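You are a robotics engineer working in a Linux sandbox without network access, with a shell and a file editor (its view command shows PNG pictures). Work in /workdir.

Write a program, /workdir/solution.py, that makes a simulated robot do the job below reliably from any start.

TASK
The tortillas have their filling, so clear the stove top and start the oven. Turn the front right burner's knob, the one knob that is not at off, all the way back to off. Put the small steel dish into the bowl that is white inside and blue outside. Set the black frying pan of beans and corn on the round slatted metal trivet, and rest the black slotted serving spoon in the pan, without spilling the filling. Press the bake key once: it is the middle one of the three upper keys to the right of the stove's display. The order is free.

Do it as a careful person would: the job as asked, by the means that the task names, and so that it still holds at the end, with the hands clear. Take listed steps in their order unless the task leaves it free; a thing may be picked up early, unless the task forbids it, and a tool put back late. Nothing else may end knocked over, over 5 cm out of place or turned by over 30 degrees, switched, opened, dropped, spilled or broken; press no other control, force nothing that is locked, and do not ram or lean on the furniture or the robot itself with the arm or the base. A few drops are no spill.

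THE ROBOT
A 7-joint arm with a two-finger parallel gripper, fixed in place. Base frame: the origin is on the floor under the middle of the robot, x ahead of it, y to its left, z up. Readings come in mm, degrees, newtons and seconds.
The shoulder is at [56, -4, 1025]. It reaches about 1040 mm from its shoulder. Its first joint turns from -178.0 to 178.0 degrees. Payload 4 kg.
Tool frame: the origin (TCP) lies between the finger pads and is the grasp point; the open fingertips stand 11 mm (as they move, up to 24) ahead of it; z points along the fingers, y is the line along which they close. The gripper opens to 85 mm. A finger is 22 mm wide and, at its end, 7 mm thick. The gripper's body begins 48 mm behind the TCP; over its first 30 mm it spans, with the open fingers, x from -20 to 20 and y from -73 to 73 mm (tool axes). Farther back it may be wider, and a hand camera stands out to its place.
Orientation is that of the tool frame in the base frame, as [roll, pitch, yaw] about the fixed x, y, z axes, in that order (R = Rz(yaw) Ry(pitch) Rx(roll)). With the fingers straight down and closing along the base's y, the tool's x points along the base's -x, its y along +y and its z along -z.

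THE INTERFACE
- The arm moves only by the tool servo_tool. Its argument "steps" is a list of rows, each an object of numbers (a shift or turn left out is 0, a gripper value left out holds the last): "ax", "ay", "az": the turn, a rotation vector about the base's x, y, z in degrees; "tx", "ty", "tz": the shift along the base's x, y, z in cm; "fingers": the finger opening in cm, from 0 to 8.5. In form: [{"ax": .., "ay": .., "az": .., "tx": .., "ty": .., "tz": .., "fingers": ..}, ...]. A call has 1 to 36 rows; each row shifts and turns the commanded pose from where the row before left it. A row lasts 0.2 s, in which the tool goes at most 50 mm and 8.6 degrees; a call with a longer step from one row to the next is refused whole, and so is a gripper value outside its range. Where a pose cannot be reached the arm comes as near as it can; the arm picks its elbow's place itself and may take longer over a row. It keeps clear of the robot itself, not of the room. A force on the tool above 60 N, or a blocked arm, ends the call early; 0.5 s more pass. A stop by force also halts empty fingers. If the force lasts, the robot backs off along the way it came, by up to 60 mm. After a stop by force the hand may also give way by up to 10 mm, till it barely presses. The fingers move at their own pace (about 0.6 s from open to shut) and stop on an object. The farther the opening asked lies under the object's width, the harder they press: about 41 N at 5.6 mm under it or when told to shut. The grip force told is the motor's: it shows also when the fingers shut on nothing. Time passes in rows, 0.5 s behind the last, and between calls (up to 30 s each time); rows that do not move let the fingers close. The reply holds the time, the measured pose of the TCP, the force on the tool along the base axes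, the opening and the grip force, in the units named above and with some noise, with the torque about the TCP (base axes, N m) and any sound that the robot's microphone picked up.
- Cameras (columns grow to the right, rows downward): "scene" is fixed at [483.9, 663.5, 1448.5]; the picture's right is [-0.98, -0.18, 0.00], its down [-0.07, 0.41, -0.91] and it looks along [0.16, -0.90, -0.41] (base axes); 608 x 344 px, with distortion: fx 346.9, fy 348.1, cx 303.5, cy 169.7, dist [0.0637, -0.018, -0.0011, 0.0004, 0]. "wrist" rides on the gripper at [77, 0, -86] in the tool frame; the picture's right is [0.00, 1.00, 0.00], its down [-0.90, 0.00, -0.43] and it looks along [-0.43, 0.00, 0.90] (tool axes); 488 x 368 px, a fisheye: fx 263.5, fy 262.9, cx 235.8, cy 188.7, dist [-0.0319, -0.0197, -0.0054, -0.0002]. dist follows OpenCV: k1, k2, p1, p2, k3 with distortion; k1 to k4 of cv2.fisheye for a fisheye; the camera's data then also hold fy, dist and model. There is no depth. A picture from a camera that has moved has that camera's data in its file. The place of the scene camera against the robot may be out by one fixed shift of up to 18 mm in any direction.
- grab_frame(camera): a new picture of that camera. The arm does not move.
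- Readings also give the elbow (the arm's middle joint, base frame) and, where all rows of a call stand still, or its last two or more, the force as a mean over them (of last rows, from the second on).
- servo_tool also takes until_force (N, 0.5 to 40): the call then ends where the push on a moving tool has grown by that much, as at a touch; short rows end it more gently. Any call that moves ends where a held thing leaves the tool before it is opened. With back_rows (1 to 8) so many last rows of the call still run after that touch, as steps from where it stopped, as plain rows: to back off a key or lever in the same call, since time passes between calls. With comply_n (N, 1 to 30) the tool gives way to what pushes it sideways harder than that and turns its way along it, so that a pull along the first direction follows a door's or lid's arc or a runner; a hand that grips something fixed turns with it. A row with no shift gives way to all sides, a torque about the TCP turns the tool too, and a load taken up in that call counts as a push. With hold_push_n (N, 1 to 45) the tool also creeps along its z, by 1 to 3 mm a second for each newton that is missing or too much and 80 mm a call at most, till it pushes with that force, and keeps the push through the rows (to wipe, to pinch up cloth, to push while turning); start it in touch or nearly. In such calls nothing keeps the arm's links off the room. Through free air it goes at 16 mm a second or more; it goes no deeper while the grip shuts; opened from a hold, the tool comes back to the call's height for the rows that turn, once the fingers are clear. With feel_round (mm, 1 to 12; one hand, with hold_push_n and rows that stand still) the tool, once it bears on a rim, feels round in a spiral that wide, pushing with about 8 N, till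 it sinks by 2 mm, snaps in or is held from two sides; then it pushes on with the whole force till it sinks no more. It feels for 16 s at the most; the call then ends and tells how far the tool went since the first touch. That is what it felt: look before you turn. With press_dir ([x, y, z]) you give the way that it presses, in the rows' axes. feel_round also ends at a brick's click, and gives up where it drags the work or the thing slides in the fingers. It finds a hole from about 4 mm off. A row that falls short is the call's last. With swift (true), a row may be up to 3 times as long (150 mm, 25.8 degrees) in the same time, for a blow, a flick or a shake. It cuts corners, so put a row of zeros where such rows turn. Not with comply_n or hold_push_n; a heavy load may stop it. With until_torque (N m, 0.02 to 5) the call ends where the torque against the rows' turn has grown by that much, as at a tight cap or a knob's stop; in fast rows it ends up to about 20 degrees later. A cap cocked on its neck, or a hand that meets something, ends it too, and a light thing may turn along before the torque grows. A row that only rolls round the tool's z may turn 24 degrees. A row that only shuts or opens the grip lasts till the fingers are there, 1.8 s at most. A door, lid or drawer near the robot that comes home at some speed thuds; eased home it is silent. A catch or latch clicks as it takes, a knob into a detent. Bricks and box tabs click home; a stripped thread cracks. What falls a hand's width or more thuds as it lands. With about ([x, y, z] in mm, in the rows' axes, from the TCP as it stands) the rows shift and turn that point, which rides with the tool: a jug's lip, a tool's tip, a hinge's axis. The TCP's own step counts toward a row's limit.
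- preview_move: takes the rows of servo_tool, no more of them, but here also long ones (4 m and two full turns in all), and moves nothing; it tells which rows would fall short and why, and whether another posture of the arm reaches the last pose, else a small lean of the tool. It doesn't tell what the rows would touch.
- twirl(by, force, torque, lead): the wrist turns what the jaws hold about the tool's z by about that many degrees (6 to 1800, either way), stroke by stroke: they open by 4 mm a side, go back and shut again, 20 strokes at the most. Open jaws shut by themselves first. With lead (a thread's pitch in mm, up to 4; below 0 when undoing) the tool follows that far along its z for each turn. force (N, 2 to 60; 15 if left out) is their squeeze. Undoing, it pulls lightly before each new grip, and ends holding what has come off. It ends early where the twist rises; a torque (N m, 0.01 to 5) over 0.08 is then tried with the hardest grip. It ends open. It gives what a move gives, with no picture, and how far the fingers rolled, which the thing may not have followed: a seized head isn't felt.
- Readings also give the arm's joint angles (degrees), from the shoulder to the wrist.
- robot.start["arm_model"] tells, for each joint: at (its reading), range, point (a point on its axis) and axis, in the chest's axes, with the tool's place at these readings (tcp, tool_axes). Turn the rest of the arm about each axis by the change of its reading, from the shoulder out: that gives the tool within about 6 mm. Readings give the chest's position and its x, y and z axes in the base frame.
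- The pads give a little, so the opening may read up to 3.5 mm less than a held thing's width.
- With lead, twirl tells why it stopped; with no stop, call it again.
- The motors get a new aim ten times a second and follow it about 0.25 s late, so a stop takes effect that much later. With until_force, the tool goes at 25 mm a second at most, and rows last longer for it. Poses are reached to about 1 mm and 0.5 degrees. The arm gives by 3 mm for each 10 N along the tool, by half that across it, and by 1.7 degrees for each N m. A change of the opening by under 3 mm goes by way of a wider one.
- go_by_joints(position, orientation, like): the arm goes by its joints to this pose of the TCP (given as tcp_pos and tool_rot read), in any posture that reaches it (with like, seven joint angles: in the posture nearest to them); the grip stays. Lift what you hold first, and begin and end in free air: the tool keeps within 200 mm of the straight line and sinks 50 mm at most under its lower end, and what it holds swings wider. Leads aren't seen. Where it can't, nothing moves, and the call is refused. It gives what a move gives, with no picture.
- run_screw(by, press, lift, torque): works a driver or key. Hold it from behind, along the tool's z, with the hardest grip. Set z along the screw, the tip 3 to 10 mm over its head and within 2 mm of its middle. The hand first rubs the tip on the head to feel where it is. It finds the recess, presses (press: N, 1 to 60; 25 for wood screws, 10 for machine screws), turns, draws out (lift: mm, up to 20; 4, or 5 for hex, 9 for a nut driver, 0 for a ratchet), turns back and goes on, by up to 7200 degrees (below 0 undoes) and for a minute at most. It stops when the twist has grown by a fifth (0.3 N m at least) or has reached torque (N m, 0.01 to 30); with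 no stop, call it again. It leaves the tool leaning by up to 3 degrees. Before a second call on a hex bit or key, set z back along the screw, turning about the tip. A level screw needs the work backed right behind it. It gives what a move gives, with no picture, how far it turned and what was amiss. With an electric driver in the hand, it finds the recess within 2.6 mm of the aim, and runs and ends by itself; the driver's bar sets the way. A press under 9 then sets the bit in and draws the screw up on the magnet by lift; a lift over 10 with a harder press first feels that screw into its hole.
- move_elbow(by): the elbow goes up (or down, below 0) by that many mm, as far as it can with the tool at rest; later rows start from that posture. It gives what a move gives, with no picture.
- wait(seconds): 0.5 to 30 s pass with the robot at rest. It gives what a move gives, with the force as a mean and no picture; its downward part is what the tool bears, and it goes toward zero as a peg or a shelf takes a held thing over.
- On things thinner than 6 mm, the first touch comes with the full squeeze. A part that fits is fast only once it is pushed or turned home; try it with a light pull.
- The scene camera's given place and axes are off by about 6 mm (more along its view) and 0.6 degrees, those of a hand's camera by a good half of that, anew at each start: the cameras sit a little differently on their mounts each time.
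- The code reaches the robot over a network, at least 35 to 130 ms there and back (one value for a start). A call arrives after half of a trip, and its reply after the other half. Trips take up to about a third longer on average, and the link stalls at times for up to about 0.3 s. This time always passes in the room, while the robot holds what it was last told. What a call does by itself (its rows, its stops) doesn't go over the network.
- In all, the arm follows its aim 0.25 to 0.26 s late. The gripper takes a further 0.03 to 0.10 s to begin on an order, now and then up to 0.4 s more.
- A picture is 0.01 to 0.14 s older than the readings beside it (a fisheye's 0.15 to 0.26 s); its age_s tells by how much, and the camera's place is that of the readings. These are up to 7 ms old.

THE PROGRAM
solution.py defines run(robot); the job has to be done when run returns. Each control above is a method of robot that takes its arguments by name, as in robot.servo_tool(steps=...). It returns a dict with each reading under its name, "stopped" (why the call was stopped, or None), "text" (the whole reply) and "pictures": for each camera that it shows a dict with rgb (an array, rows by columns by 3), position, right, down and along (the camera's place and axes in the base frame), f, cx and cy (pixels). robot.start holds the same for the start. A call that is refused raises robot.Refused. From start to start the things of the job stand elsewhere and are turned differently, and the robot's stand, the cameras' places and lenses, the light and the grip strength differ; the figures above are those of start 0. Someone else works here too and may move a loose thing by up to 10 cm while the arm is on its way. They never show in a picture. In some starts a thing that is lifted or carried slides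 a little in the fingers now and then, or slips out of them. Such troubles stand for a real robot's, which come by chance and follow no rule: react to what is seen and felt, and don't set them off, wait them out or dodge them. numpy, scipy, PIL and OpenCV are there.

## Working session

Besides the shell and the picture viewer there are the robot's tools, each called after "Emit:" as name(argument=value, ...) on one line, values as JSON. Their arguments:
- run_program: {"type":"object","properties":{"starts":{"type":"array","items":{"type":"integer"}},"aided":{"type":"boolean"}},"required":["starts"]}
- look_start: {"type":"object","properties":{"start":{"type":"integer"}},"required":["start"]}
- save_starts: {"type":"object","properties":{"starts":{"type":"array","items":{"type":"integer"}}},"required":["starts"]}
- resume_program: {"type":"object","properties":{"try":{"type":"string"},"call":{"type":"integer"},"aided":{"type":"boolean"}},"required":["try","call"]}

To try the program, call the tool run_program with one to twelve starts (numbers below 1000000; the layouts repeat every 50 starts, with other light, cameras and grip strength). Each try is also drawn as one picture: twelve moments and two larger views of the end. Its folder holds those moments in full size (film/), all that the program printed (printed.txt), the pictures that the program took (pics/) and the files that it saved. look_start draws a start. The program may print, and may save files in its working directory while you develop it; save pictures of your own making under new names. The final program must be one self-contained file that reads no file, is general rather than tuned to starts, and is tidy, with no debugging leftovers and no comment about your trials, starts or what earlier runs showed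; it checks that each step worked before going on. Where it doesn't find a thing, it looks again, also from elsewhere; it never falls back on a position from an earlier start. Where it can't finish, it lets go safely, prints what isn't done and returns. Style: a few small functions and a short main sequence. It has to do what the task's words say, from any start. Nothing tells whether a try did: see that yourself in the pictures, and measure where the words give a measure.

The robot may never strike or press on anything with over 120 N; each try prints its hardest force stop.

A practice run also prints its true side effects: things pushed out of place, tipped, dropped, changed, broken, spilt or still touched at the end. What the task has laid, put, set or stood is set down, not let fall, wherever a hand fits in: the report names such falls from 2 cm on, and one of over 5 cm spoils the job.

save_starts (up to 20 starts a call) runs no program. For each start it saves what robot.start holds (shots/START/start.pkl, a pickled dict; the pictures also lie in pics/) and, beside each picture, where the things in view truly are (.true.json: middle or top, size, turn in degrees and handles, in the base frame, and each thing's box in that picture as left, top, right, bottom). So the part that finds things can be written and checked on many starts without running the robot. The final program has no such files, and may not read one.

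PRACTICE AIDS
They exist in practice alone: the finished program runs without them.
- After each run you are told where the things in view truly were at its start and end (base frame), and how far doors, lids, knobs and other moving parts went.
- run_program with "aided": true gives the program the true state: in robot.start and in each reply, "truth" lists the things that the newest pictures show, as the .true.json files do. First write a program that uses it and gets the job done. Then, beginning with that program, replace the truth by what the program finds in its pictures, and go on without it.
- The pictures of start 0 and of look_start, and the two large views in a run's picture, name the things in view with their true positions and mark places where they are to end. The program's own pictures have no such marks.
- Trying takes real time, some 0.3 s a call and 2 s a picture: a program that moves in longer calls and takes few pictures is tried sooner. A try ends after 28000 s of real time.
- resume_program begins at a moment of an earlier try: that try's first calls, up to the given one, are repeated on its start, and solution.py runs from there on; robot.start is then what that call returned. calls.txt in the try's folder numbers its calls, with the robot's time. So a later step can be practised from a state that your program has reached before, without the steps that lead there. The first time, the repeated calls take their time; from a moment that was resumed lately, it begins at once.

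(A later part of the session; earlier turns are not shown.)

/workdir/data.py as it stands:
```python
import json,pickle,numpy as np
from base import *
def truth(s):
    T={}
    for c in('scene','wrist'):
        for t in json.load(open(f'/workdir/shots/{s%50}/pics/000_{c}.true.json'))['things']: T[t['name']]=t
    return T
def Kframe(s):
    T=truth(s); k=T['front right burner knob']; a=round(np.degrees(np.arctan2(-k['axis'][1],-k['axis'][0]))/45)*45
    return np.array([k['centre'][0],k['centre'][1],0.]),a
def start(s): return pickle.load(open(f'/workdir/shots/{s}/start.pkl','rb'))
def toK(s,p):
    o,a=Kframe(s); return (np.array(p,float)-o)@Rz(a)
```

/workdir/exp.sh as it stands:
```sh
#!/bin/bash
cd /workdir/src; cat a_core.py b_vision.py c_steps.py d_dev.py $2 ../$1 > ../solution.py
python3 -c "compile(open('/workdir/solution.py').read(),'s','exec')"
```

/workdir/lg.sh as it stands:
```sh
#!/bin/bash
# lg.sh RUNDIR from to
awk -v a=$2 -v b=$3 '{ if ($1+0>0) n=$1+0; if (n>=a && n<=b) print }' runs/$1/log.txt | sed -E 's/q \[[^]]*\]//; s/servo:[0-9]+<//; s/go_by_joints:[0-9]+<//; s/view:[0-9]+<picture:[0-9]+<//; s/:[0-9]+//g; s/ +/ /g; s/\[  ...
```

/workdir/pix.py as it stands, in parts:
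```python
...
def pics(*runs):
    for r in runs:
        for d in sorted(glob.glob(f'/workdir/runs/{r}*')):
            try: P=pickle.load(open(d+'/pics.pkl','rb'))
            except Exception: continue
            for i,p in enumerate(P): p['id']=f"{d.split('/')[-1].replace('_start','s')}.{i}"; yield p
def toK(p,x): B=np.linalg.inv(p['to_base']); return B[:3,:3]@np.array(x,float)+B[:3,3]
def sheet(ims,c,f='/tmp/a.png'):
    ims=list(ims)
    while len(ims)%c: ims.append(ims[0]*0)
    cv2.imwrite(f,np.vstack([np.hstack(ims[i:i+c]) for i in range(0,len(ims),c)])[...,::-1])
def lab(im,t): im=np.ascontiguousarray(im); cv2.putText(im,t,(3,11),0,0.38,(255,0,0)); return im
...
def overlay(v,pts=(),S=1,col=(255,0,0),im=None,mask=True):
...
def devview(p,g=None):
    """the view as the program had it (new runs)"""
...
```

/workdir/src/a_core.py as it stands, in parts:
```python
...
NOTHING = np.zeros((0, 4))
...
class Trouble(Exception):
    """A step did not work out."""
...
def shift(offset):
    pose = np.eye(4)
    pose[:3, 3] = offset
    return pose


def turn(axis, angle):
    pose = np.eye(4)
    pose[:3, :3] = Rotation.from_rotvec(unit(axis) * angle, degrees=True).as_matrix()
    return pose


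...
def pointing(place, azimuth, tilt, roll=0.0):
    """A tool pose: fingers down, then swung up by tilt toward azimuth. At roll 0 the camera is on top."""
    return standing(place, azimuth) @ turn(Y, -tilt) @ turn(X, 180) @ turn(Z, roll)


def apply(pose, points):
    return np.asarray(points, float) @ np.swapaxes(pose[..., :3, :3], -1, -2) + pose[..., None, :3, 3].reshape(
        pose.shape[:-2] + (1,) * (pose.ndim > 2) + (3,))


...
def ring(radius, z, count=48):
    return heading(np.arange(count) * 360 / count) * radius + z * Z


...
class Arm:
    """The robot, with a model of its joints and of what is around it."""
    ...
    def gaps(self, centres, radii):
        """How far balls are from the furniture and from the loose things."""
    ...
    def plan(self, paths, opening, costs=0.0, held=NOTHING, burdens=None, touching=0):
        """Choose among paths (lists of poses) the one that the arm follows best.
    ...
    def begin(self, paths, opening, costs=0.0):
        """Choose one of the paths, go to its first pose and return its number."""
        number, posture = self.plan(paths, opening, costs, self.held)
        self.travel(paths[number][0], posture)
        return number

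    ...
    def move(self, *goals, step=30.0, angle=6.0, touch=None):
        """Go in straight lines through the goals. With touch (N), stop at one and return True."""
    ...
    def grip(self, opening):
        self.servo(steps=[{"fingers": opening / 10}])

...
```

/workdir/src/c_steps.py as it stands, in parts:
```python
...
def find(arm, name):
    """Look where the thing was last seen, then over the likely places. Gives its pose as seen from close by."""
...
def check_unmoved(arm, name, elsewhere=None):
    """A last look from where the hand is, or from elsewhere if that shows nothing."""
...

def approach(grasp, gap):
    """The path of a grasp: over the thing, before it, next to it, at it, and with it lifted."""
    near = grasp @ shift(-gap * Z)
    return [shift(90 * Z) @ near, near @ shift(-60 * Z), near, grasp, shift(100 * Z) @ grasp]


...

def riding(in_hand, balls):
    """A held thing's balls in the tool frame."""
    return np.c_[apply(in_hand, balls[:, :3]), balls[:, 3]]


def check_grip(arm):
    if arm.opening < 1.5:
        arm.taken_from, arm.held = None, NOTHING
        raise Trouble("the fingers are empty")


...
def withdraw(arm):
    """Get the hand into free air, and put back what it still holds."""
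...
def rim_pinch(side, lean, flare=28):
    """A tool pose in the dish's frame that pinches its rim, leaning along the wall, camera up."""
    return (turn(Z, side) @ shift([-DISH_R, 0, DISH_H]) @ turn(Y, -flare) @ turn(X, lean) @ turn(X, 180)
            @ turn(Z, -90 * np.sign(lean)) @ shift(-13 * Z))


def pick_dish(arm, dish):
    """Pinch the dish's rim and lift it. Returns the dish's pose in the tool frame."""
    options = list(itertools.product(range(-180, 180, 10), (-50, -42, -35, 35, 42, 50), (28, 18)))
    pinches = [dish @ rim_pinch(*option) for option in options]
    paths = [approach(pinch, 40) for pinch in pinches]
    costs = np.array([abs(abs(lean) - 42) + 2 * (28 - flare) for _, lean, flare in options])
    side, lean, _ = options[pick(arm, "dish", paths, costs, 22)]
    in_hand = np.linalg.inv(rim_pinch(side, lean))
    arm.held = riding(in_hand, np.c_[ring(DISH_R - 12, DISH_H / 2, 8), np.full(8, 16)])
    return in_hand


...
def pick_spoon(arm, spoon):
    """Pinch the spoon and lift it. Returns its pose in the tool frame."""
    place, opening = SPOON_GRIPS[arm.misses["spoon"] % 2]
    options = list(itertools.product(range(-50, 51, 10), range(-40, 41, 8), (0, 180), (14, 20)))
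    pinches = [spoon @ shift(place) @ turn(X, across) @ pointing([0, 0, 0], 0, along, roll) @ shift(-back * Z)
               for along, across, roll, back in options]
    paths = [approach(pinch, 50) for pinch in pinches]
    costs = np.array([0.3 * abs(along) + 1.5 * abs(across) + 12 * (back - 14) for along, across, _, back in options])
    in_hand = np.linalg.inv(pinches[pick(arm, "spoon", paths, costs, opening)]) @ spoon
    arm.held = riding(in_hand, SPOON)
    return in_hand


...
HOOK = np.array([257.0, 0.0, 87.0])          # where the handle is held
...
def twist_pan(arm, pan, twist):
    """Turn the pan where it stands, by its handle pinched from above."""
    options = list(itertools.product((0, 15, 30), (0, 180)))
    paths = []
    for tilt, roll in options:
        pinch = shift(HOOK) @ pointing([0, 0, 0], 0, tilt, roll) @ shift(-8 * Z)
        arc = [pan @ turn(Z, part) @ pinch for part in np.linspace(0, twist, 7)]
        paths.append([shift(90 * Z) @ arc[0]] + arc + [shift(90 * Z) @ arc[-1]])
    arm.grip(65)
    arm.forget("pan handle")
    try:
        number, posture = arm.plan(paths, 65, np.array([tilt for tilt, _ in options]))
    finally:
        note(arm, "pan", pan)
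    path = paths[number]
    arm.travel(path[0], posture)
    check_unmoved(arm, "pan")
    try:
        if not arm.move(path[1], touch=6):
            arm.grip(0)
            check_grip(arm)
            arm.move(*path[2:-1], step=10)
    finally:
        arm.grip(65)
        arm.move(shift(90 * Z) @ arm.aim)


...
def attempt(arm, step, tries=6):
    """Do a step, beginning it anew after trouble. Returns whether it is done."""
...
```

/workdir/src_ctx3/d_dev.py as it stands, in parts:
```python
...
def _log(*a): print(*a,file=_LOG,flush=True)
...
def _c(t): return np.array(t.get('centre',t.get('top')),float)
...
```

View /tmp/a.png

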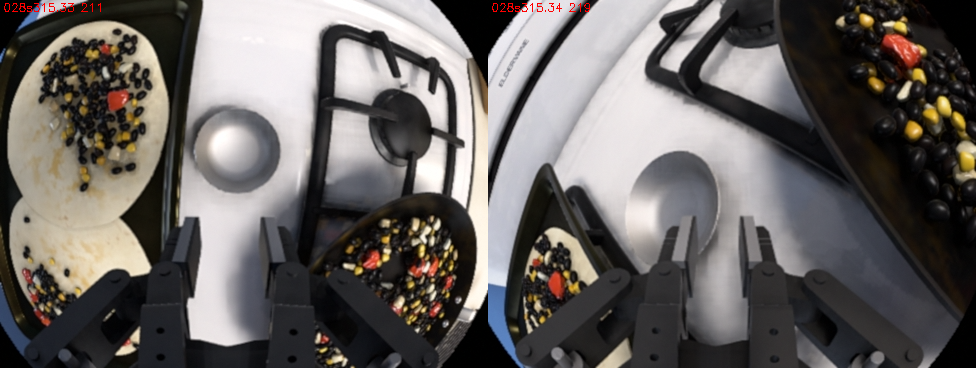

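```bash
cd /workdir; for s in 310 315; do grep -E "## MOVED" runs/028_start$s/log.txt | head -3; n=$(grep -m1 "STATE dish 0" -A1 runs/028_start$s/log.txt | tail -1 | cut -d' ' -f1); ./lg.sh 028_start$s $((n-2)) $((n+24)) 130 | grep -v "go_by.*pick"; done
```

```text
43 go_by t85 [429.9 260.1 1086.5] e F [0.9 -0.8 -0.8] w 50.0 0.1 travel<begin<face<find
44 PIC 13 wrist sighting<find
#S spot_dish pic 13 0.67 ok 479.0 267.1 912.0 0.0 err -1.1 1.2 0.0
## STATE dish 0 [480.0, 266.0, 924.0] 0 99.0
45 servo t87 [429.8 260. 1086.9] e F [-0.3 -0.4 0. ] w 21.9 0.1 grip<pick<pick_dish
50 servo t101 [387.9 207.4 1011. ] e F [-0.2 -1.4 0.2] w 21.9 0.0 move<pick<pick_dish
51 servo t105 [414.5 244.5 968.8] e F [0.1 0.3 -0.4] w 21.9 0.0 move<pick<pick_dish
52 PIC 14 wrist sighting<check_unmoved<pick<pick_dish
#S spot_dish pic 14 0.42 NO 477.7 263.6 912.0 0.0 err -2.4 -2.3 0.0
53 servo t106 [384.2 206.2 1010.8] e F [1. 0.1 1.1] w 21.9 0.0 move<check_unmoved<pick<pick_dish
54 PIC 15 wrist sighting<check_unmoved<pick<pick_dish
#S spot_dish pic 15 0.28 NO 461.9 251.6 912.0 0.0 err -18.1 -14.3 0.0
55 servo t109 [414. 243.9 969.6] e F [-0.4 0.1 0.2] w 21.9 0.1 move<check_unmoved<pick<pick_dish
56 servo t111 [432. 264.7 945.1] e F [-0.4 -0.4 0.3] w 21.9 0.0 move<pick<pick_dish
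57 servo t112 [431.9 265. 944.9] e F [-0.2 -1.2 -0.7] w 5.1 21.1 grip<pick<pick_dish
58 servo t115 [433. 266.3 1042.4] e F [0. 0. -0.9] w 4.6 21.5 move<pick<pick_dish
59 go_by t119 [324.1 158.5 1105.6] e F [0.8 -0.5 -0.2] w 4.6 21.3 travel<begin<face
60 go_by t121 [230.6 52.1 1125.9] e F [0.5 -1.1 0.3] w 4.6 21.6 travel<begin<face
61 go_by t124 [136.3 -55.6 1124.7] e F [-0.2 0.1 -1. ] w 4.6 21.5 travel<begin<face
62 go_by t126 [61.4 -194.5 1110.4] e F [-0.3 0.8 -0.3] w 4.6 21.0 travel<begin<face
63 go_by t128 [99.2 -264.5 1109.6] e F [-0.3 -0.3 -0.3] w 4.6 21.2 travel<begin<face
64 go_by t131 [98.2 -107.9 1119.1] e F [0.4 -0.5 -0.2] w 4.6 21.4 travel<withdraw
65 go_by t133 [182.3 -0.6 1129.4] e F [0.1 0.1 -0.6] w 4.6 21.1 travel<withdraw
66 go_by t136 [267.1 94. 1122.3] e F [-0.5 -0.2 -0.3] w 4.6 21.2 travel<withdraw
67 go_by t139 [366. 209.2 1090.3] e F [0.3 -0.3 -0.5] w 4.6 21.0 travel<withdraw
68 go_by t140 [431.4 267. 1043.6] e F [-0.1 -0.2 -0.8] w 4.6 21.0 travel<withdraw
69 servo t144 [431.8 266.5 984.3] e F [0. 0.8 -0.4] w 4.6 21.5 stopped in row 3: the force on the tool changed by as much as was a
44 go_by t86 [338.8 259.2 1086.6] e F [-0.5 -0.1 0.3] w 49.7 0.1 travel<begin<face<find
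45 PIC 13 wrist sighting<find
#S spot_dish pic 13 0.69 ok 386.1 266.1 912.0 0.0 err -1.4 1.6 0.0
## STATE dish 0 [387.0, 265.0, 924.0] 0 89.0
46 servo t88 [339.2 259.8 1086.7] e F [0.3 -0.3 0. ] w 21.9 0.0 grip<pick<pick_dish
51 servo t100 [277.3 259.9 1016.6] e F [-0.8 0.1 0.7] w 21.9 0.0 move<pick<pick_dish
52 servo t103 [319.1 248.5 974.6] e F [0.2 -0. 0. ] w 21.9 0.1 move<pick<pick_dish
53 PIC 14 wrist sighting<check_unmoved<pick<pick_dish
#S spot_dish pic 14 0.50 NO 386.7 263.6 912.0 0.0 err -0.8 -1.0 0.0
54 servo t105 [278.8 260.9 1016.6] e F [0. 0.3 -0.1] w 21.9 0.1 move<check_unmoved<pick<pick_dish
55 PIC 15 wrist sighting<check_unmoved<pick<pick_dish
#S spot_dish pic 15 0.45 NO 387.1 263.6 912.0 0.0 err -0.3 -0.9 0.0
56 servo t108 [317.4 249.7 973.3] e F [-0.1 -0.7 0. ] w 21.9 0.0 move<check_unmoved<pick<pick_dish
57 servo t110 [345.5 241.3 943.8] e F [1. 0.1 -0.4] w 21.9 0.0 move<pick<pick_dish
58 servo t111 [345.3 241.4 944.1] e F [-0.6 0.3 0. ] w 5.5 23.0 grip<pick<pick_dish
59 servo t113 [344.5 241.5 1045.7] e F [0.5 -1.1 -0.5] w 5.1 22.9 move<pick<pick_dish
60 go_by t117 [299.4 16.8 1125.2] e F [0.6 -0.9 -1.4] w 5.1 22.4 travel<begin<face
61 go_by t119 [185.5 -113. 1158.7] e F [1. 0.2 -0.5] w 5.3 22.7 travel<begin<face
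62 go_by t122 [116.5 -173.3 1172.7] e F [1. -0.2 -0.7] w 5.3 22.5 travel<begin<face
63 go_by t124 [103.2 -261. 1169.6] e F [-0.6 0.9 -1.8] w 5.3 22.5 travel<begin<face
64 go_by t127 [99. -193.7 1174.4] e F [1.2 0.5 0.2] w 5.3 22.9 travel<withdraw
65 go_by t130 [141.9 -148. 1165.5] e F [-0.1 -0.5 -0.2] w 5.3 22.5 travel<withdraw
66 go_by t132 [229. -77.8 1148. ] e F [0.3 -0.1 -1.1] w 5.3 22.6 travel<withdraw
67 go_by t134 [340.9 117.6 1093.8] e F [-0.4 0. -0.4] w 5.3 23.3 travel<withdraw
68 go_by t136 [345.1 242. 1044.3] e F [-0.4 0.2 -1.4] w 5.3 22.7 travel<withdraw
69 servo t139 [344.1 241.5 982.2] e F [-0. -2.8 0.4] w 5.3 22.5 stopped in row 3: the force on the tool changed by as much as was 
70 servo t140 [344. 242.5 982.2] e F [0.6 0.6 0.7] w 20.4 0.1 grip<put<withdraw
```

```bash
cd /workdir; cat > t.py <<'E'
import data,numpy as np
np.set_printoptions(suppress=True,precision=0)
ys=[]
for s in range(40):
    T=data.truth(s); o,a=data.Kframe(s); c,sn=np.cos(np.radians(a)),np.sin(np.radians(a))
    def K(p): d=np.array(p[:2])-o[:2]; return np.array([c*d[0]+sn*d[1],-sn*d[0]+c*d[1]])
    if 'small steel dish' in T: ys.append(K(T['small steel dish']['centre']))
    if s<12 and 'baking sheet' in T: print(K(T['baking sheet']['centre']),T['baking sheet'])
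ys=np.array(ys); print(ys[np.argsort(ys[:,1])].T)
E
python3 t.py | tail -9
```

```text
[261. 461.] {'name': 'baking sheet', 'centre': [632.0, 256.0, 959.0], 'size': [312.0, 501.0, 25.0], 'yaw': -90.0, 'tilt': 0, 'foot_top_z': [946.0, 971.0], 'box': [278, 155, 479, 374]}
[[501. 501. 501. 511. 438. 468. 388. 397. 444. 470. 385. 494. 419. 353.
  390. 433. 445. 397. 431. 378. 412. 491. 420. 432. 439. 487. 444. 433.
  410. 476. 510. 429. 450. 276. 423. 406. 386. 384. 458. 479.]
 [237. 237. 238. 246. 249. 249. 249. 250. 251. 252. 252. 252. 252. 253.
  253. 254. 255. 255. 255. 255. 255. 255. 256. 256. 256. 257. 257. 258.
  259. 259. 260. 261. 262. 264. 264. 265. 266. 268. 269. 269.]]
```

```bash
cd /workdir; python3 - <<'E'
p='/workdir/src/c_steps.py'; s=open(p).read()
a=s.index('def approach(grasp, gap):'); b=s.index('def riding(')
s=s[:a]+'''def approach(grasp, gap, aside=0.0):
    """The path of a grasp: over the thing, before it, next to it, at it; then eased aside and lifted."""
    near = grasp @ shift(-gap * Z)
    return [shift(90 * Z) @ near, near @ shift(-60 * Z), near, grasp,
            shift(aside + 6 * Z) @ grasp, shift(aside + 100 * Z) @ grasp]


def pinch(arm, grasp):
    """Go in and shut the fingers. Returns whether they hold something."""
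    if arm.move(grasp, touch=6) and np.linalg.norm(arm.aim[:3, 3] - grasp[:3, 3]) > 11:
        return False
    arm.grip(0)
    return arm.opening > 1.5


def pick(arm, name, paths, costs, opening):
    """Take a thing along the best of the paths, after a miss along another. Returns that path's number."""
    if arm.misses[name]:
        costs = costs + np.random.default_rng(arm.misses[name]).uniform(0, 25, len(costs))
    arm.grip(opening)
    number = arm.begin(paths, opening, costs)
    over, before, near, grasp, eased, lifted = paths[number]
    arm.way_out = [before, over]
    arm.move(before)
    if arm.move(near, touch=6):
        raise Trouble("the fingers met something on the way down")
    check_unmoved(arm, name, before)
    if not pinch(arm, grasp):
        arm.misses[name] += 1
        arm.grip(opening)
        raise Trouble(f"the fingers missed the {name}")
    arm.way_out, arm.taken_from = [], (lifted, shift(-6 * Z) @ eased)
    arm.move(eased, lifted, step=15)
    check_grip(arm)
    return number


'''+s[b:]
s=s.replace('''    options = list(itertools.product(range(-180, 180, 10), (-50, -42, -35, 35, 42, 50), (28, 18)))
    pinches = [dish @ rim_pinch(*option) for option in options]
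    paths = [approach(pinch, 40) for pinch in pinches]
''','''    asides = np.vstack([0 * Z, ring(12, 0, 8)])                 # out from under the baking sheet's rim
    aside = asides[arm.gaps(dish[:3, 3] + asides + 55 * Z, 0.0).round().argmax()]
    options = list(itertools.product(range(-180, 180, 10), (-50, -42, -35, 35, 42, 50), (28, 18)))
    paths = [approach(dish @ rim_pinch(*option), 40, aside) for option in options]
''')
s=s.replace('''    pinches = [spoon @ shift(place) @ turn(X, across) @ pointing([0, 0, 0], 0, along, roll) @ shift(-back * Z)
               for along, across, roll, back in options]
    paths = [approach(pinch, 50) for pinch in pinches]
''','''    grasps = [spoon @ shift(place) @ turn(X, across) @ pointing([0, 0, 0], 0, along, roll) @ shift(-back * Z)
              for along, across, roll, back in options]
    paths = [approach(grasp, 50) for grasp in grasps]
''').replace('np.linalg.inv(pinches[pick(arm, "spoon"','np.linalg.inv(grasps[pick(arm, "spoon"')
s=s.replace('''        pinch = shift(HOOK) @ pointing([0, 0, 0], 0, tilt, roll) @ shift(-8 * Z)
        arc = [pan @ turn(Z, part) @ pinch for''','''        grasp = shift(HOOK) @ pointing([0, 0, 0], 0, tilt, roll) @ shift(-8 * Z)
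        arc = [pan @ turn(Z, part) @ grasp for''')
s=s.replace('''        if not arm.move(path[1], touch=6):
            arm.grip(0)
            check_grip(arm)
            arm.move(*path[2:-1], step=10)
''','''        if not pinch(arm, path[1]):
            raise Trouble("the fingers missed the pan's handle")
        arm.move(*path[2:-1], step=10)
''')
open(p,'w').write(s)
E
cat > x6.py <<'E'

def _state(name):
    t=_TRUTH.get(name); B=np.linalg.inv(_R[0].arm.to_base)
    return apply(B,_c(t)).round().tolist(), t.get('tilt'), t.get('yaw')
def _run0(robot):
    arm=Arm(robot); rng=np.random.default_rng()
    for step in (find_stove, calibrate_camera, survey_kitchen): attempt(arm, step)
    find(arm,'pan'); find(arm,'bowl')
    for i in range(5):
        try:
            withdraw(arm)
            p=find(arm,'spoon'); st=_state('black slotted spoon'); _log('## STATE',i,*st)
            if st[1]>100: break
            ih=pick_spoon(arm,p); S=arm.aim@ih@shift([0,0,25])
            for ang in (rng.permutation([75,-75]).tolist()+[55,-55,35,-35]):
                goal=S@turn(X,ang)@np.linalg.inv(S)@arm.aim
                try: arm.plan([[arm.aim,goal]],20); arm.move(goal); break
                except Trouble: pass
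            arm.grip(50); arm.taken_from,arm.held=None,NOTHING; arm.move(shift(50*Z)@arm.aim)
        except Trouble as e: pass
    for step in (spoon_into_pan,pan_onto_trivet,spoon_into_pan):
        print(step.__name__,attempt(arm,step)); _log('## STATE end',*_state('black slotted spoon'))
E
./exp.sh x6.py
```

```text
(no output)
```

Emit:
run_program(starts=[318,319,320,321,327,328], aided=true)

```text
start 318: the program ran to its end; ended at 502 s after 247 calls; force stops 0; side effects: none; picture: runs/030_start318/film.png
truly, at the start (base frame, mm): front right burner knob middle [271.0, -205.0, 838.0], turned to 90.0 degrees (shut 0.0, open 180.0); small steel dish middle [702.0, 50.0, 924.0], turned 70.0 degrees; leftover bowl top [366.0, -843.0, 923.0], turned 124.0 degrees; frying pan middle [451.0, -250.0, 999.0], turned -90.0 degrees; trivet middle [292.0, -505.0, 924.0], turned -146.0 degrees; black slotted spoon middle [530.0, -615.0, 930.0], turned -90.0 degrees; bake key middle [860.0, -15.0, 1144.0], slid to -0.0 (shut 0.0, open 2.0); front tortilla middle [439.0, 248.0, 951.0]; right grate middle [564.0, -147.0, 927.0], turned -90.0 degrees; baking sheet middle [532.0, 256.0, 959.0], turned -90.0 degrees
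truly, at the end (base frame, mm): front right burner knob middle [271.0, -205.0, 838.0], turned to 90.0 degrees (shut 0.0, open 180.0); small steel dish middle [702.0, 50.0, 924.0], turned 70.0 degrees; frying pan middle [250.0, -583.0, 986.0], turned -119.0 degrees; black slotted spoon middle [276.0, -440.0, 978.0], turned -85.0 degrees; bake key middle [860.0, -15.0, 1144.0], slid to -0.0 (shut 0.0, open 2.0); front right burner cap middle [445.0, -147.0, 930.0], turned -90.0 degrees; back right burner knob middle [271.0, -126.0, 838.0], turned to 0.0 degrees (shut 0.0, open 180.0); right grate middle [564.0, -147.0, 927.0], turned -90.0 degrees
truly, parts that move: front right burner knob turns from 0 (shut) to 180 (open) degrees: 90 at the start, 90 to 90 on the way, 90 at the end; bake key slides from 0 (shut) to 2 (open) mm: -0 at the start, -0 to -0 on the way, -0 at the end; back right burner knob turns from 0 (shut) to 180 (open) degrees: 0 at the start, 0 to 0 on the way, 0 at the end; top drawer slides from 0 (shut) to 475 (open) mm: 0 at the start, 0 to 0 on the way, 0 at the end; browning dial turns from 0 (shut) to 240 (open) degrees: 100 at the start, 100 to 100 on the way, 100 at the end; toaster lever slides from 0 (shut) to 58 (open) mm: -0 at the start, -0 to -0 on the way, -0 at the end; blender power key slides from 0 (shut) to 2 (open) mm: -0 at the start, -0 to -0 on the way, -0 at the end; blender pulse key slides from 0 (shut) to 2 (open) mm: -0 at the start, -0 to -0 on the way, -0 at the end
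spoon_into_pan: the fingers missed the spoon
spoon_into_pan: the spoon has been moved
spoon_into_pan: the spoon has been moved
spoon_into_pan: the spoon has been moved
spoon_into_pan: the spoon has been moved
spoon_into_pan: the spoon has been moved
spoon_into_pan False
pan_onto_trivet True
spoon_into_pan: the spoon has been moved
spoon_into_pan True

start 319: the program ran to its end; ended at 364 s after 186 calls; force stops 0; side effects: black spoon was dropped, not set down; picture: runs/030_start319/film.png
truly, at the start (base frame, mm): front right burner knob middle [321.0, -155.0, 838.0], turned to 90.0 degrees (shut 0.0, open 180.0); small steel dish middle [831.0, 105.0, 924.0], turned -109.0 degrees; leftover bowl top [418.0, -821.0, 923.0], turned 51.0 degrees; frying pan middle [501.0, -200.0, 999.0], turned -90.0 degrees; trivet middle [372.0, -515.0, 924.0], turned -78.0 degrees; black slotted spoon middle [580.0, -565.0, 930.0], turned -90.0 degrees; bake key middle [910.0, 35.0, 1144.0], slid to -0.0 (shut 0.0, open 2.0); back right burner knob middle [321.0, -76.0, 838.0], turned to 0.0 degrees (shut 0.0, open 180.0); right grate middle [614.0, -97.0, 927.0], turned -90.0 degrees
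truly, at the end (base frame, mm): front right burner knob middle [321.0, -155.0, 838.0], turned to 90.0 degrees (shut 0.0, open 180.0); small steel dish middle [831.0, 105.0, 924.0], turned -109.0 degrees; leftover bowl top [418.0, -821.0, 923.0], turned 51.0 degrees; frying pan middle [338.0, -595.0, 986.0], turned -114.0 degrees; black slotted spoon middle [640.0, -564.0, 930.0], turned -66.0 degrees; bake key middle [910.0, 35.0, 1144.0], slid to -0.0 (shut 0.0, open 2.0); open bag of shredded cheese middle [686.0, -512.0, 1010.0], turned -92.0 degrees; browning dial middle [729.0, -638.0, 964.0], turned to 100.0 degrees (shut 0.0, open 240.0); toaster lever middle [827.0, -583.0, 1012.0], slid to -0.0 (shut 0.0, open 58.0); toaster middle [854.0, -576.0, 994.0], turned -90.0 degrees; blender power key middle [731.0, -800.0, 1011.0], slid to -0.0 (shut 0.0, open 2.0); slotted wooden block middle [885.0, -385.0, 1008.0], turned -90.0 degrees; top drawer middle [447.0, -540.0, 778.0], slid to 0.0 (shut 0.0, open 475.0); slack of the lamp flex middle [984.0, -478.0, 1149.0]; cereal bowl middle [418.0, -821.0, 949.0], turned 51.0 degrees; blender pulse key middle [731.0, -860.0, 1011.0], slid to -0.0 (shut 0.0, open 2.0)
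truly, parts that move: front right burner knob turns from 0 (shut) to 180 (open) degrees: 90 at the start, 90 to 90 on the way, 90 at the end; bake key slides from 0 (shut) to 2 (open) mm: -0 at the start, -0 to -0 on the way, -0 at the end; back right burner knob turns from 0 (shut) to 180 (open) degrees: 0 at the start, 0 to 0 on the way, 0 at the end; top drawer slides from 0 (shut) to 475 (open) mm: 0 at the start, 0 to 0 on the way, 0 at the end; browning dial turns from 0 (shut) to 240 (open) degrees: 100 at the start, 100 to 100 on the way, 100 at the end; toaster lever slides from 0 (shut) to 58 (open) mm: -0 at the start, -0 to -0 on the way, -0 at the end; blender power key slides from 0 (shut) to 2 (open) mm: -0 at the start, -0 to -0 on the way, -0 at the end; blender pulse key slides from 0 (shut) to 2 (open) mm: -0 at the start, -0 to -0 on the way, -0 at the end
spoon_into_pan: the arm finds no free way there
spoon_into_pan: the arm finds no free way there
spoon_into_pan: the arm finds no free way there
spoon_into_pan: the arm finds no free way there
spoon_into_pan: the arm finds no free way there
spoon_into_pan: the arm finds no free way there
spoon_into_pan False
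pan_onto_trivet True
spoon_into_pan: the arm finds no free way there
spoon_into_pan: the arm finds no free way there
spoon_into_pan: the arm finds no free way there
spoon_into_pan: the arm finds no free way there
spoon_into_pan: the arm finds no free way there
spoon_into_pan: the arm finds no free way there
spoon_into_pan False

start 320: the program ran to its end; ended at 371 s after 193 calls; force stops 0; side effects: none; picture: runs/030_start320/film.png
truly, at the start (base frame, mm): front right burner knob middle [321.0, -155.0, 838.0], turned to 90.0 degrees (shut 0.0, open 180.0); small steel dish middle [709.0, 94.0, 924.0], turned -89.0 degrees; leftover bowl top [394.0, -812.0, 923.0], turned -158.0 degrees; frying pan middle [501.0, -200.0, 999.0], turned -90.0 degrees; trivet middle [372.0, -444.0, 924.0], turned -124.0 degrees; black slotted spoon middle [580.0, -565.0, 930.0], turned -90.0 degrees; back right burner knob middle [321.0, -76.0, 838.0], turned to 0.0 degrees (shut 0.0, open 180.0); front tortilla middle [489.0, 298.0, 951.0]; right grate middle [614.0, -97.0, 927.0], turned -90.0 degrees; back left burner knob middle [321.0, 276.0, 838.0], turned to 0.0 degrees (shut 0.0, open 180.0); baking sheet middle [582.0, 306.0, 959.0], turned -90.0 degrees; left grate middle [614.0, 297.0, 927.0], turned -90.0 degrees; back right burner cap middle [732.0, -97.0, 930.0], turned -90.0 degrees; front left burner knob middle [321.0, 355.0, 838.0], turned to 0.0 degrees (shut 0.0, open 180.0); back tortilla middle [684.0, 292.0, 952.0]
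truly, at the end (base frame, mm): front right burner knob middle [321.0, -155.0, 838.0], turned to 90.0 degrees (shut 0.0, open 180.0); small steel dish middle [709.0, 94.0, 924.0], turned -89.0 degrees; leftover bowl top [394.0, -812.0, 923.0], turned -158.0 degrees; frying pan middle [337.0, -526.0, 986.0], turned -114.0 degrees; black slotted spoon middle [352.0, -364.0, 982.0], turned -77.0 degrees; front right burner cap middle [495.0, -97.0, 930.0], turned -90.0 degrees; back right burner knob middle [321.0, -76.0, 838.0], turned to 0.0 degrees (shut 0.0, open 180.0); right grate middle [614.0, -97.0, 927.0], turned -90.0 degrees
truly, parts that move: front right burner knob turns from 0 (shut) to 180 (open) degrees: 90 at the start, 90 to 90 on the way, 90 at the end; back right burner knob turns from 0 (shut) to 180 (open) degrees: 0 at the start, 0 to 0 on the way, 0 at the end; back left burner knob turns from 0 (shut) to 180 (open) degrees: 0 at the start, 0 to 0 on the way, 0 at the end; front left burner knob turns from 0 (shut) to 180 (open) degrees: 0 at the start, 0 to 0 on the way, 0 at the end; bake key slides from 0 (shut) to 2 (open) mm: -0 at the start, -0 to -0 on the way, -0 at the end; top drawer slides from 0 (shut) to 475 (open) mm: 0 at the start, 0 to 0 on the way, 0 at the end; browning dial turns from 0 (shut) to 240 (open) degrees: 100 at the start, 100 to 100 on the way, 100 at the end; toaster lever slides from 0 (shut) to 58 (open) mm: -0 at the start, -0 to -0 on the way, -0 at the end
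spoon_into_pan: the fingers missed the spoon
spoon_into_pan: the spoon has been moved
spoon_into_pan: the spoon has been moved
spoon_into_pan True
pan_onto_trivet True
spoon_into_pan True

start 321: the program ran to its end; ended at 379 s after 194 calls; force stops 0; side effects: black spoon was dropped, not set down; picture: runs/030_start321/film.png
truly, at the start (base frame, mm): front right burner knob middle [337.0, 188.0, 838.0], turned to 90.0 degrees (shut 0.0, open 180.0); small steel dish middle [490.0, 698.0, 924.0], turned -93.0 degrees; leftover bowl top [948.0, -365.0, 923.0], turned -24.0 degrees; frying pan middle [496.0, 284.0, 999.0], turned -45.0 degrees; trivet middle [631.0, -74.0, 924.0], turned 78.0 degrees; black slotted spoon middle [810.0, 81.0, 930.0], turned -45.0 degrees; bake key middle [619.0, 739.0, 1144.0], slid to -0.0 (shut 0.0, open 2.0); back right burner knob middle [281.0, 244.0, 838.0], turned to 0.0 degrees (shut 0.0, open 180.0)
truly, at the end (base frame, mm): front right burner knob middle [337.0, 188.0, 838.0], turned to 90.0 degrees (shut 0.0, open 180.0); small steel dish middle [490.0, 698.0, 924.0], turned -93.0 degrees; frying pan middle [669.0, -153.0, 986.0], turned -64.0 degrees; black slotted spoon middle [844.0, 124.0, 930.0], turned -45.0 degrees; bake key middle [619.0, 739.0, 1144.0], slid to -0.0 (shut 0.0, open 2.0); open bag of shredded cheese middle [847.0, 194.0, 1010.0], turned -47.0 degrees; browning dial middle [966.0, 135.0, 964.0], turned to 100.0 degrees (shut 0.0, open 240.0); toaster lever middle [996.0, 244.0, 1012.0], slid to -0.0 (shut 0.0, open 58.0); toaster middle [1011.0, 267.0, 994.0], turned -45.0 degrees; blender power key middle [1083.0, 22.0, 1011.0], slid to -0.0 (shut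 0.0, open 2.0); slotted wooden block middle [898.0, 424.0, 1008.0], turned -45.0 degrees; top drawer middle [698.0, 5.0, 778.0], slid to 0.0 (shut 0.0, open 475.0); blender pulse key middle [1125.0, -20.0, 1011.0], slid to -0.0 (shut 0.0, open 2.0); slack of the lamp flex middle [1034.0, 429.0, 1149.0]; blender jar middle [1192.0, 54.0, 1172.0], turned -45.0 degrees; blender lid middle [1174.0, 72.0, 1290.0], turned -45.0 degrees
truly, parts that move: front right burner knob turns from 0 (shut) to 180 (open) degrees: 90 at the start, 90 to 90 on the way, 90 at the end; bake key slides from 0 (shut) to 2 (open) mm: -0 at the start, -0 to -0 on the way, -0 at the end; back right burner knob turns from 0 (shut) to 180 (open) degrees: 0 at the start, 0 to 0 on the way, 0 at the end; top drawer slides from 0 (shut) to 475 (open) mm: 0 at the start, 0 to 0 on the way, 0 at the end; browning dial turns from 0 (shut) to 240 (open) degrees: 100 at the start, 100 to 100 on the way, 100 at the end; toaster lever slides from 0 (shut) to 58 (open) mm: -0 at the start, -0 to -0 on the way, -0 at the end; blender power key slides from 0 (shut) to 2 (open) mm: -0 at the start, -0 to -0 on the way, -0 at the end; blender pulse key slides from 0 (shut) to 2 (open) mm: -0 at the start, -0 to -0 on the way, -0 at the end
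spoon_into_pan: the fingers missed the spoon
spoon_into_pan: the arm finds no free way there
spoon_into_pan: the arm finds no free way there
spoon_into_pan: the arm finds no free way there
spoon_into_pan: the arm finds no free way there
spoon_into_pan: the arm finds no free way there
spoon_into_pan False
pan_onto_trivet True
spoon_into_pan: the arm finds no free way there
spoon_into_pan: the arm finds no free way there
spoon_into_pan: the arm finds no free way there
spoon_into_pan: the arm finds no free way there
spoon_into_pan: the arm finds no free way there
spoon_into_pan: the arm finds no free way there
spoon_into_pan False

start 327: the program ran to its end; ended at 300 s after 163 calls; force stops 0; side effects: none; picture: runs/030_start327/film.png
truly, at the start (base frame, mm): front right burner knob middle [321.0, -155.0, 838.0], turned to 90.0 degrees (shut 0.0, open 180.0); small steel dish middle [741.0, 101.0, 924.0], turned 54.0 degrees; leftover bowl top [422.0, -772.0, 923.0], turned -32.0 degrees; frying pan middle [501.0, -200.0, 999.0], turned -90.0 degrees; trivet middle [305.0, -460.0, 924.0], turned -27.0 degrees; black slotted spoon middle [580.0, -565.0, 930.0], turned -90.0 degrees; right grate middle [614.0, -97.0, 927.0], turned -90.0 degrees; back right burner knob middle [321.0, -76.0, 838.0], turned to 0.0 degrees (shut 0.0, open 180.0)
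truly, at the end (base frame, mm): front right burner knob middle [321.0, -155.0, 838.0], turned to 90.0 degrees (shut 0.0, open 180.0); small steel dish middle [741.0, 101.0, 924.0], turned 54.0 degrees; leftover bowl top [422.0, -772.0, 923.0], turned -32.0 degrees; frying pan middle [276.0, -542.0, 986.0], turned -109.0 degrees; black slotted spoon middle [277.0, -378.0, 981.0], turned -73.0 degrees; back right burner knob middle [321.0, -76.0, 838.0], turned to 0.0 degrees (shut 0.0, open 180.0); front right burner cap middle [495.0, -97.0, 930.0], turned -90.0 degrees
truly, parts that move: front right burner knob turns from 0 (shut) to 180 (open) degrees: 90 at the start, 90 to 90 on the way, 90 at the end; back right burner knob turns from 0 (shut) to 180 (open) degrees: 0 at the start, 0 to 0 on the way, 0 at the end; bake key slides from 0 (shut) to 2 (open) mm: -0 at the start, -0 to -0 on the way, -0 at the end; top drawer slides from 0 (shut) to 475 (open) mm: 0 at the start, 0 to 0 on the way, 0 at the end; browning dial turns from 0 (shut) to 240 (open) degrees: 100 at the start, 100 to 100 on the way, 100 at the end; toaster lever slides from 0 (shut) to 58 (open) mm: -0 at the start, -0 to -0 on the way, -0 at the end; blender power key slides from 0 (shut) to 2 (open) mm: -0 at the start, -0 to -0 on the way, -0 at the end; blender pulse key slides from 0 (shut) to 2 (open) mm: -0 at the start, -0 to -0 on the way, -0 at the end
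spoon_into_pan: the fingers missed the spoon
spoon_into_pan True
pan_onto_trivet True
spoon_into_pan True

start 328: the program ran to its end; ended at 356 s after 187 calls; force stops 0; side effects: black spoon was dropped, not set down; picture: runs/030_start328/film.png
truly, at the start (base frame, mm): front right burner knob middle [371.0, -105.0, 838.0], turned to 90.0 degrees (shut 0.0, open 180.0); small steel dish middle [755.0, 163.0, 924.0], turned 179.0 degrees; leftover bowl top [398.0, -855.0, 923.0], turned -106.0 degrees; frying pan middle [551.0, -150.0, 999.0], turned -90.0 degrees; trivet middle [376.0, -451.0, 924.0], turned 111.0 degrees; black slotted spoon middle [630.0, -515.0, 930.0], turned -90.0 degrees; bake key middle [960.0, 85.0, 1144.0], slid to -0.0 (shut 0.0, open 2.0); back right burner knob middle [371.0, -26.0, 838.0], turned to 0.0 degrees (shut 0.0, open 180.0)
truly, at the end (base frame, mm): front right burner knob middle [371.0, -105.0, 838.0], turned to 90.0 degrees (shut 0.0, open 180.0); small steel dish middle [755.0, 163.0, 924.0], turned 179.0 degrees; frying pan middle [355.0, -538.0, 986.0], turned -105.0 degrees; black slotted spoon middle [635.0, -495.0, 930.0], turned -120.0 degrees; bake key middle [960.0, 85.0, 1144.0], slid to -0.0 (shut 0.0, open 2.0); open bag of shredded cheese middle [736.0, -462.0, 1010.0], turned -92.0 degrees; browning dial middle [779.0, -588.0, 964.0], turned to 100.0 degrees (shut 0.0, open 240.0); toaster lever middle [877.0, -533.0, 1012.0], slid to -0.0 (shut 0.0, open 58.0); toaster middle [904.0, -526.0, 994.0], turned -90.0 degrees; top drawer middle [497.0, -490.0, 778.0], slid to 0.0 (shut 0.0, open 475.0); blender power key middle [781.0, -750.0, 1011.0], slid to -0.0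 (shut 0.0, open 2.0); slotted wooden block middle [935.0, -335.0, 1008.0], turned -90.0 degrees
truly, parts that move: front right burner knob turns from 0 (shut) to 180 (open) degrees: 90 at the start, 90 to 90 on the way, 90 at the end; bake key slides from 0 (shut) to 2 (open) mm: -0 at the start, -0 to -0 on the way, -0 at the end; back right burner knob turns from 0 (shut) to 180 (open) degrees: 0 at the start, 0 to 0 on the way, 0 at the end; top drawer slides from 0 (shut) to 475 (open) mm: 0 at the start, 0 to 0 on the way, 0 at the end; browning dial turns from 0 (shut) to 240 (open) degrees: 100 at the start, 100 to 100 on the way, 100 at the end; blender power key slides from 0 (shut) to 2 (open) mm: -0 at the start, -0 to -0 on the way, -0 at the end; toaster lever slides from 0 (shut) to 58 (open) mm: -0 at the start, -0 to -0 on the way, -0 at the end; blender pulse key slides from 0 (shut) to 2 (open) mm: -0 at the start, -0 to -0 on the way, -0 at the end
spoon_into_pan: the fingers missed the spoon
spoon_into_pan: the arm finds no free way there
spoon_into_pan: the arm finds no free way there
spoon_into_pan: the arm finds no free way there
spoon_into_pan: the arm finds no free way there
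spoon_into_pan: the arm finds no free way there
spoon_into_pan False
pan_onto_trivet True
spoon_into_pan: the arm finds no free way there
spoon_into_pan: the arm finds no free way there
spoon_into_pan: the arm finds no free way there
spoon_into_pan: the arm finds no free way there
spoon_into_pan: the arm finds no free way there
spoon_into_pan: the arm finds no free way there
spoon_into_pan False
```

```bash
cd /workdir; for s in 318 319 320 321 327 328; do echo $s; grep -E "## (STATE)" runs/030_start$s/log.txt | cut -c10-60 | tr '\n' '|'; echo; done; grep -E "spot_spoon|TROUBLE" runs/030_start318/log.txt | tail -22 | cut -c1-100; grep -E "spot_spoon|TROUBLE" runs/030_start320/log.txt | tail -10 | cut -c1-100
```

```text
318
0 [256.0, -414.0, 930.0] 0 -90.0|1 [321.0, -404.0, 930.0] 157 -77.0|end [321.0, -404.0, 930.0] 157 -77.0|end [321.0, -404.0, 930.0] 157 -77.0|end [3.0, -236.0, 978.0] 171 -85.0|
319
0 [266.0, -408.0, 930.0] 0 -90.0|1 [326.0, -407.0, 930.0] 161 -66.0|end [326.0, -407.0, 930.0] 161 -66.0|end [326.0, -407.0, 930.0] 161 -66.0|end [326.0, -407.0, 930.0] 161 -66.0|
320
0 [262.0, -411.0, 930.0] 0 -90.0|1 [236.0, -417.0, 930.0] 157 -92.0|end [131.0, 109.0, 996.0] 171 -53.0|end [34.0, -210.0, 982.0] 171 -77.0|end [34.0, -210.0, 982.0] 171 -77.0|
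321
0 [260.0, -409.0, 930.0] 0 -45.0|1 [314.0, -402.0, 930.0] 161 -45.0|end [314.0, -402.0, 930.0] 161 -45.0|end [314.0, -402.0, 930.0] 161 -45.0|end [314.0, -402.0, 930.0] 161 -45.0|
327
0 [258.0, -410.0, 930.0] 0 -90.0|1 [268.0, -412.0, 930.0] 161 -99.0|end [127.0, 111.0, 995.0] 168 -54.0|end [-44.0, -223.0, 981.0] 168 -73.0|end [-44.0, -223.0, 981.0] 168 -73.0|
328
0 [258.0, -411.0, 930.0] 0 -90.0|1 [263.0, -391.0, 930.0] 179 -120.0|end [263.0, -391.0, 930.0] 179 -120.0|end [263.0, -391.0, 930.0] 179 -120.0|end [263.0, -391.0, 930.0] 179 -120.0|
## TROUBLE the fingers missed the spoon call 81 pick:895<pick_spoon:1069<spoon_into_pan:1089
#S spot_spoon pic 22 0.58 ok 316.9 -403.4 915.0 -77.4 err -3.7 0.3 0.5
#S spot_spoon pic 23 0.61 ok 313.3 -380.2 915.0 -79.5 err -7.4 23.5 -1.6
## TROUBLE the spoon has been moved call 94 check_same_place:813<check_unmoved:824<pick:891<pick_spo
#S spot_spoon pic 25 0.58 ok 317.2 -405.0 915.0 -77.6 err -3.4 -1.3 0.4
#S spot_spoon pic 26 0.61 ok 313.2 -381.3 915.0 -79.4 err -7.4 22.4 -1.5
## TROUBLE the spoon has been moved call 108 check_same_place:813<check_unmoved:824<pick:891<pick_sp
#S spot_spoon pic 28 0.58 ok 316.8 -406.8 915.0 -78.5 err -3.8 -3.1 -0.6
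#S spot_spoon pic 29 0.62 ok 313.5 -381.2 915.0 -79.5 err -7.1 22.5 -1.6
## TROUBLE the spoon has been moved call 122 check_same_place:813<check_unmoved:824<pick:891<pick_sp
#S spot_spoon pic 31 0.58 ok 315.8 -402.7 915.0 -77.9 err -4.8 1.1 0.0
#S spot_spoon pic 32 0.60 ok 312.0 -377.2 915.0 -79.7 err -8.7 26.6 -1.8
## TROUBLE the spoon has been moved call 136 check_same_place:813<check_unmoved:824<pick:891<pick_sp
#S spot_spoon pic 34 0.59 ok 315.4 -400.0 915.0 -77.9 err -5.2 3.7 -0.0
#S spot_spoon pic 35 0.55 ok 311.8 -374.5 915.0 -79.8 err -8.9 29.3 -1.9
## TROUBLE the spoon has been moved call 149 check_same_place:813<check_unmoved:824<pick:891<pick_sp
#S spot_spoon pic 50 0.64 ok 316.9 -404.5 915.0 -79.1 err -3.7 -0.8 -1.2
#S spot_spoon pic 51 0.56 ok 312.6 -377.9 915.0 -79.8 err -8.1 25.8 -1.9
## TROUBLE the spoon has been moved call 215 check_same_place:813<check_unmoved:824<pick:891<pick_sp
#S spot_spoon pic 53 0.58 ok 316.2 -402.8 915.0 -77.9 err -4.4 0.9 0.0
#S spot_spoon pic 54 0.41 NO 314.4 -388.9 915.0 101.9 err -6.2 14.8 179.8
#S spot_spoon pic 55 0.62 ok 315.0 -391.9 915.0 -78.8 err -5.6 11.8 -0.9
#S spot_spoon pic 21 0.41 NO 239.6 -411.8 915.0 88.6 err 3.7 4.9 -178.7
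#S spot_spoon pic 22 0.58 ok 240.0 -394.6 915.0 -90.5 err 4.1 22.1 2.2
## TROUBLE the spoon has been moved call 90 check_same_place:813<check_unmoved:824<pick:891<pick_spo
#S spot_spoon pic 24 0.73 ok 237.9 -416.5 915.0 -92.8 err 2.0 0.2 -0.1
#S spot_spoon pic 25 0.42 NO 240.0 -410.7 915.0 88.6 err 4.0 6.1 -178.7
#S spot_spoon pic 26 0.58 ok 239.9 -395.1 915.0 -90.6 err 4.0 21.6 2.1
## TROUBLE the spoon has been moved call 105 check_same_place:813<check_unmoved:824<pick:891<pick_sp
#S spot_spoon pic 28 0.72 ok 236.8 -416.3 915.0 -92.9 err 0.9 0.4 -0.2
#S spot_spoon pic 29 0.41 NO 239.9 -410.8 915.0 88.6 err 4.0 5.9 -178.7
#S spot_spoon pic 30 0.38 NO 241.1 -397.7 915.0 87.1 err 5.2 19.0 179.8
```

```bash
cd /workdir; cat > t.py <<'E'
from pix import *
import pickle
g=G; out=[]
for p in pics('026_start111','028_start111','030','027'):
    if p['cam']!='wrist' or 'sighting' not in p['where']: continue
    if not('pick_spoon' in p['where'] or ('find' in p['where'] and p['truth'] and 'black slotted spoon' in p['truth'])): continue
    t=p['known'].get('black slotted spoon')
    if not t: continue
    c=toK(p,t['centre']); h=toK(p,t['handles'][0])
    if c[2]>935 or len(p['held']): continue
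    v=devview(p); d=v.position-c
    if np.linalg.norm(d)>480 or (unit:=(c-v.position)/np.linalg.norm(d))@v.axes[2]<0.8: continue
    p['c']=c; p['az']=g['azimuth_of'](c-h); p['tilt']=t['tilt']; p['h']=h
    out.append({k:p[k] for k in p if k not in('known','truth')})
pickle.dump(out,open('/tmp/sp.pkl','wb')); print(len(out),sum(p['tilt']>100 for p in out))
ims=[]
for p in [p for p in out if p['id'] in('030s318.22','030s318.23','030s320.24','030s320.25','030s320.26','026s111.35')]:
    v=devview(p); T=g['standing']([*p['c'][:2],915],p['az'])@g['shift']([117,0,0])
    O=g['SPOON_OUTLINE'].astype(float); F=O*[1,1,-1]+[0,0,30]
    im=overlay(v,g['apply'](T,g['outline'](O,15)[:,0]),S=1.4,mask=False); im=overlay(v,g['apply'](T,g['outline'](F,15)[:,0]),S=1.4,col=(0,255,0),im=im)
    ims.append(lab(im,p['id'])); print(p['id'],p['tilt'],p['h'][2])
sheet(ims,2)
E
OMP_NUM_THREADS=1 timeout 300 python3 t.py
```

```text
159 108
026s111.35 179 928.0000000000002
030s318.22 157 929.0000000000002
030s318.23 157 929.0000000000002
030s320.24 157 929.0
030s320.25 157 929.0
030s320.26 157 929.0
```

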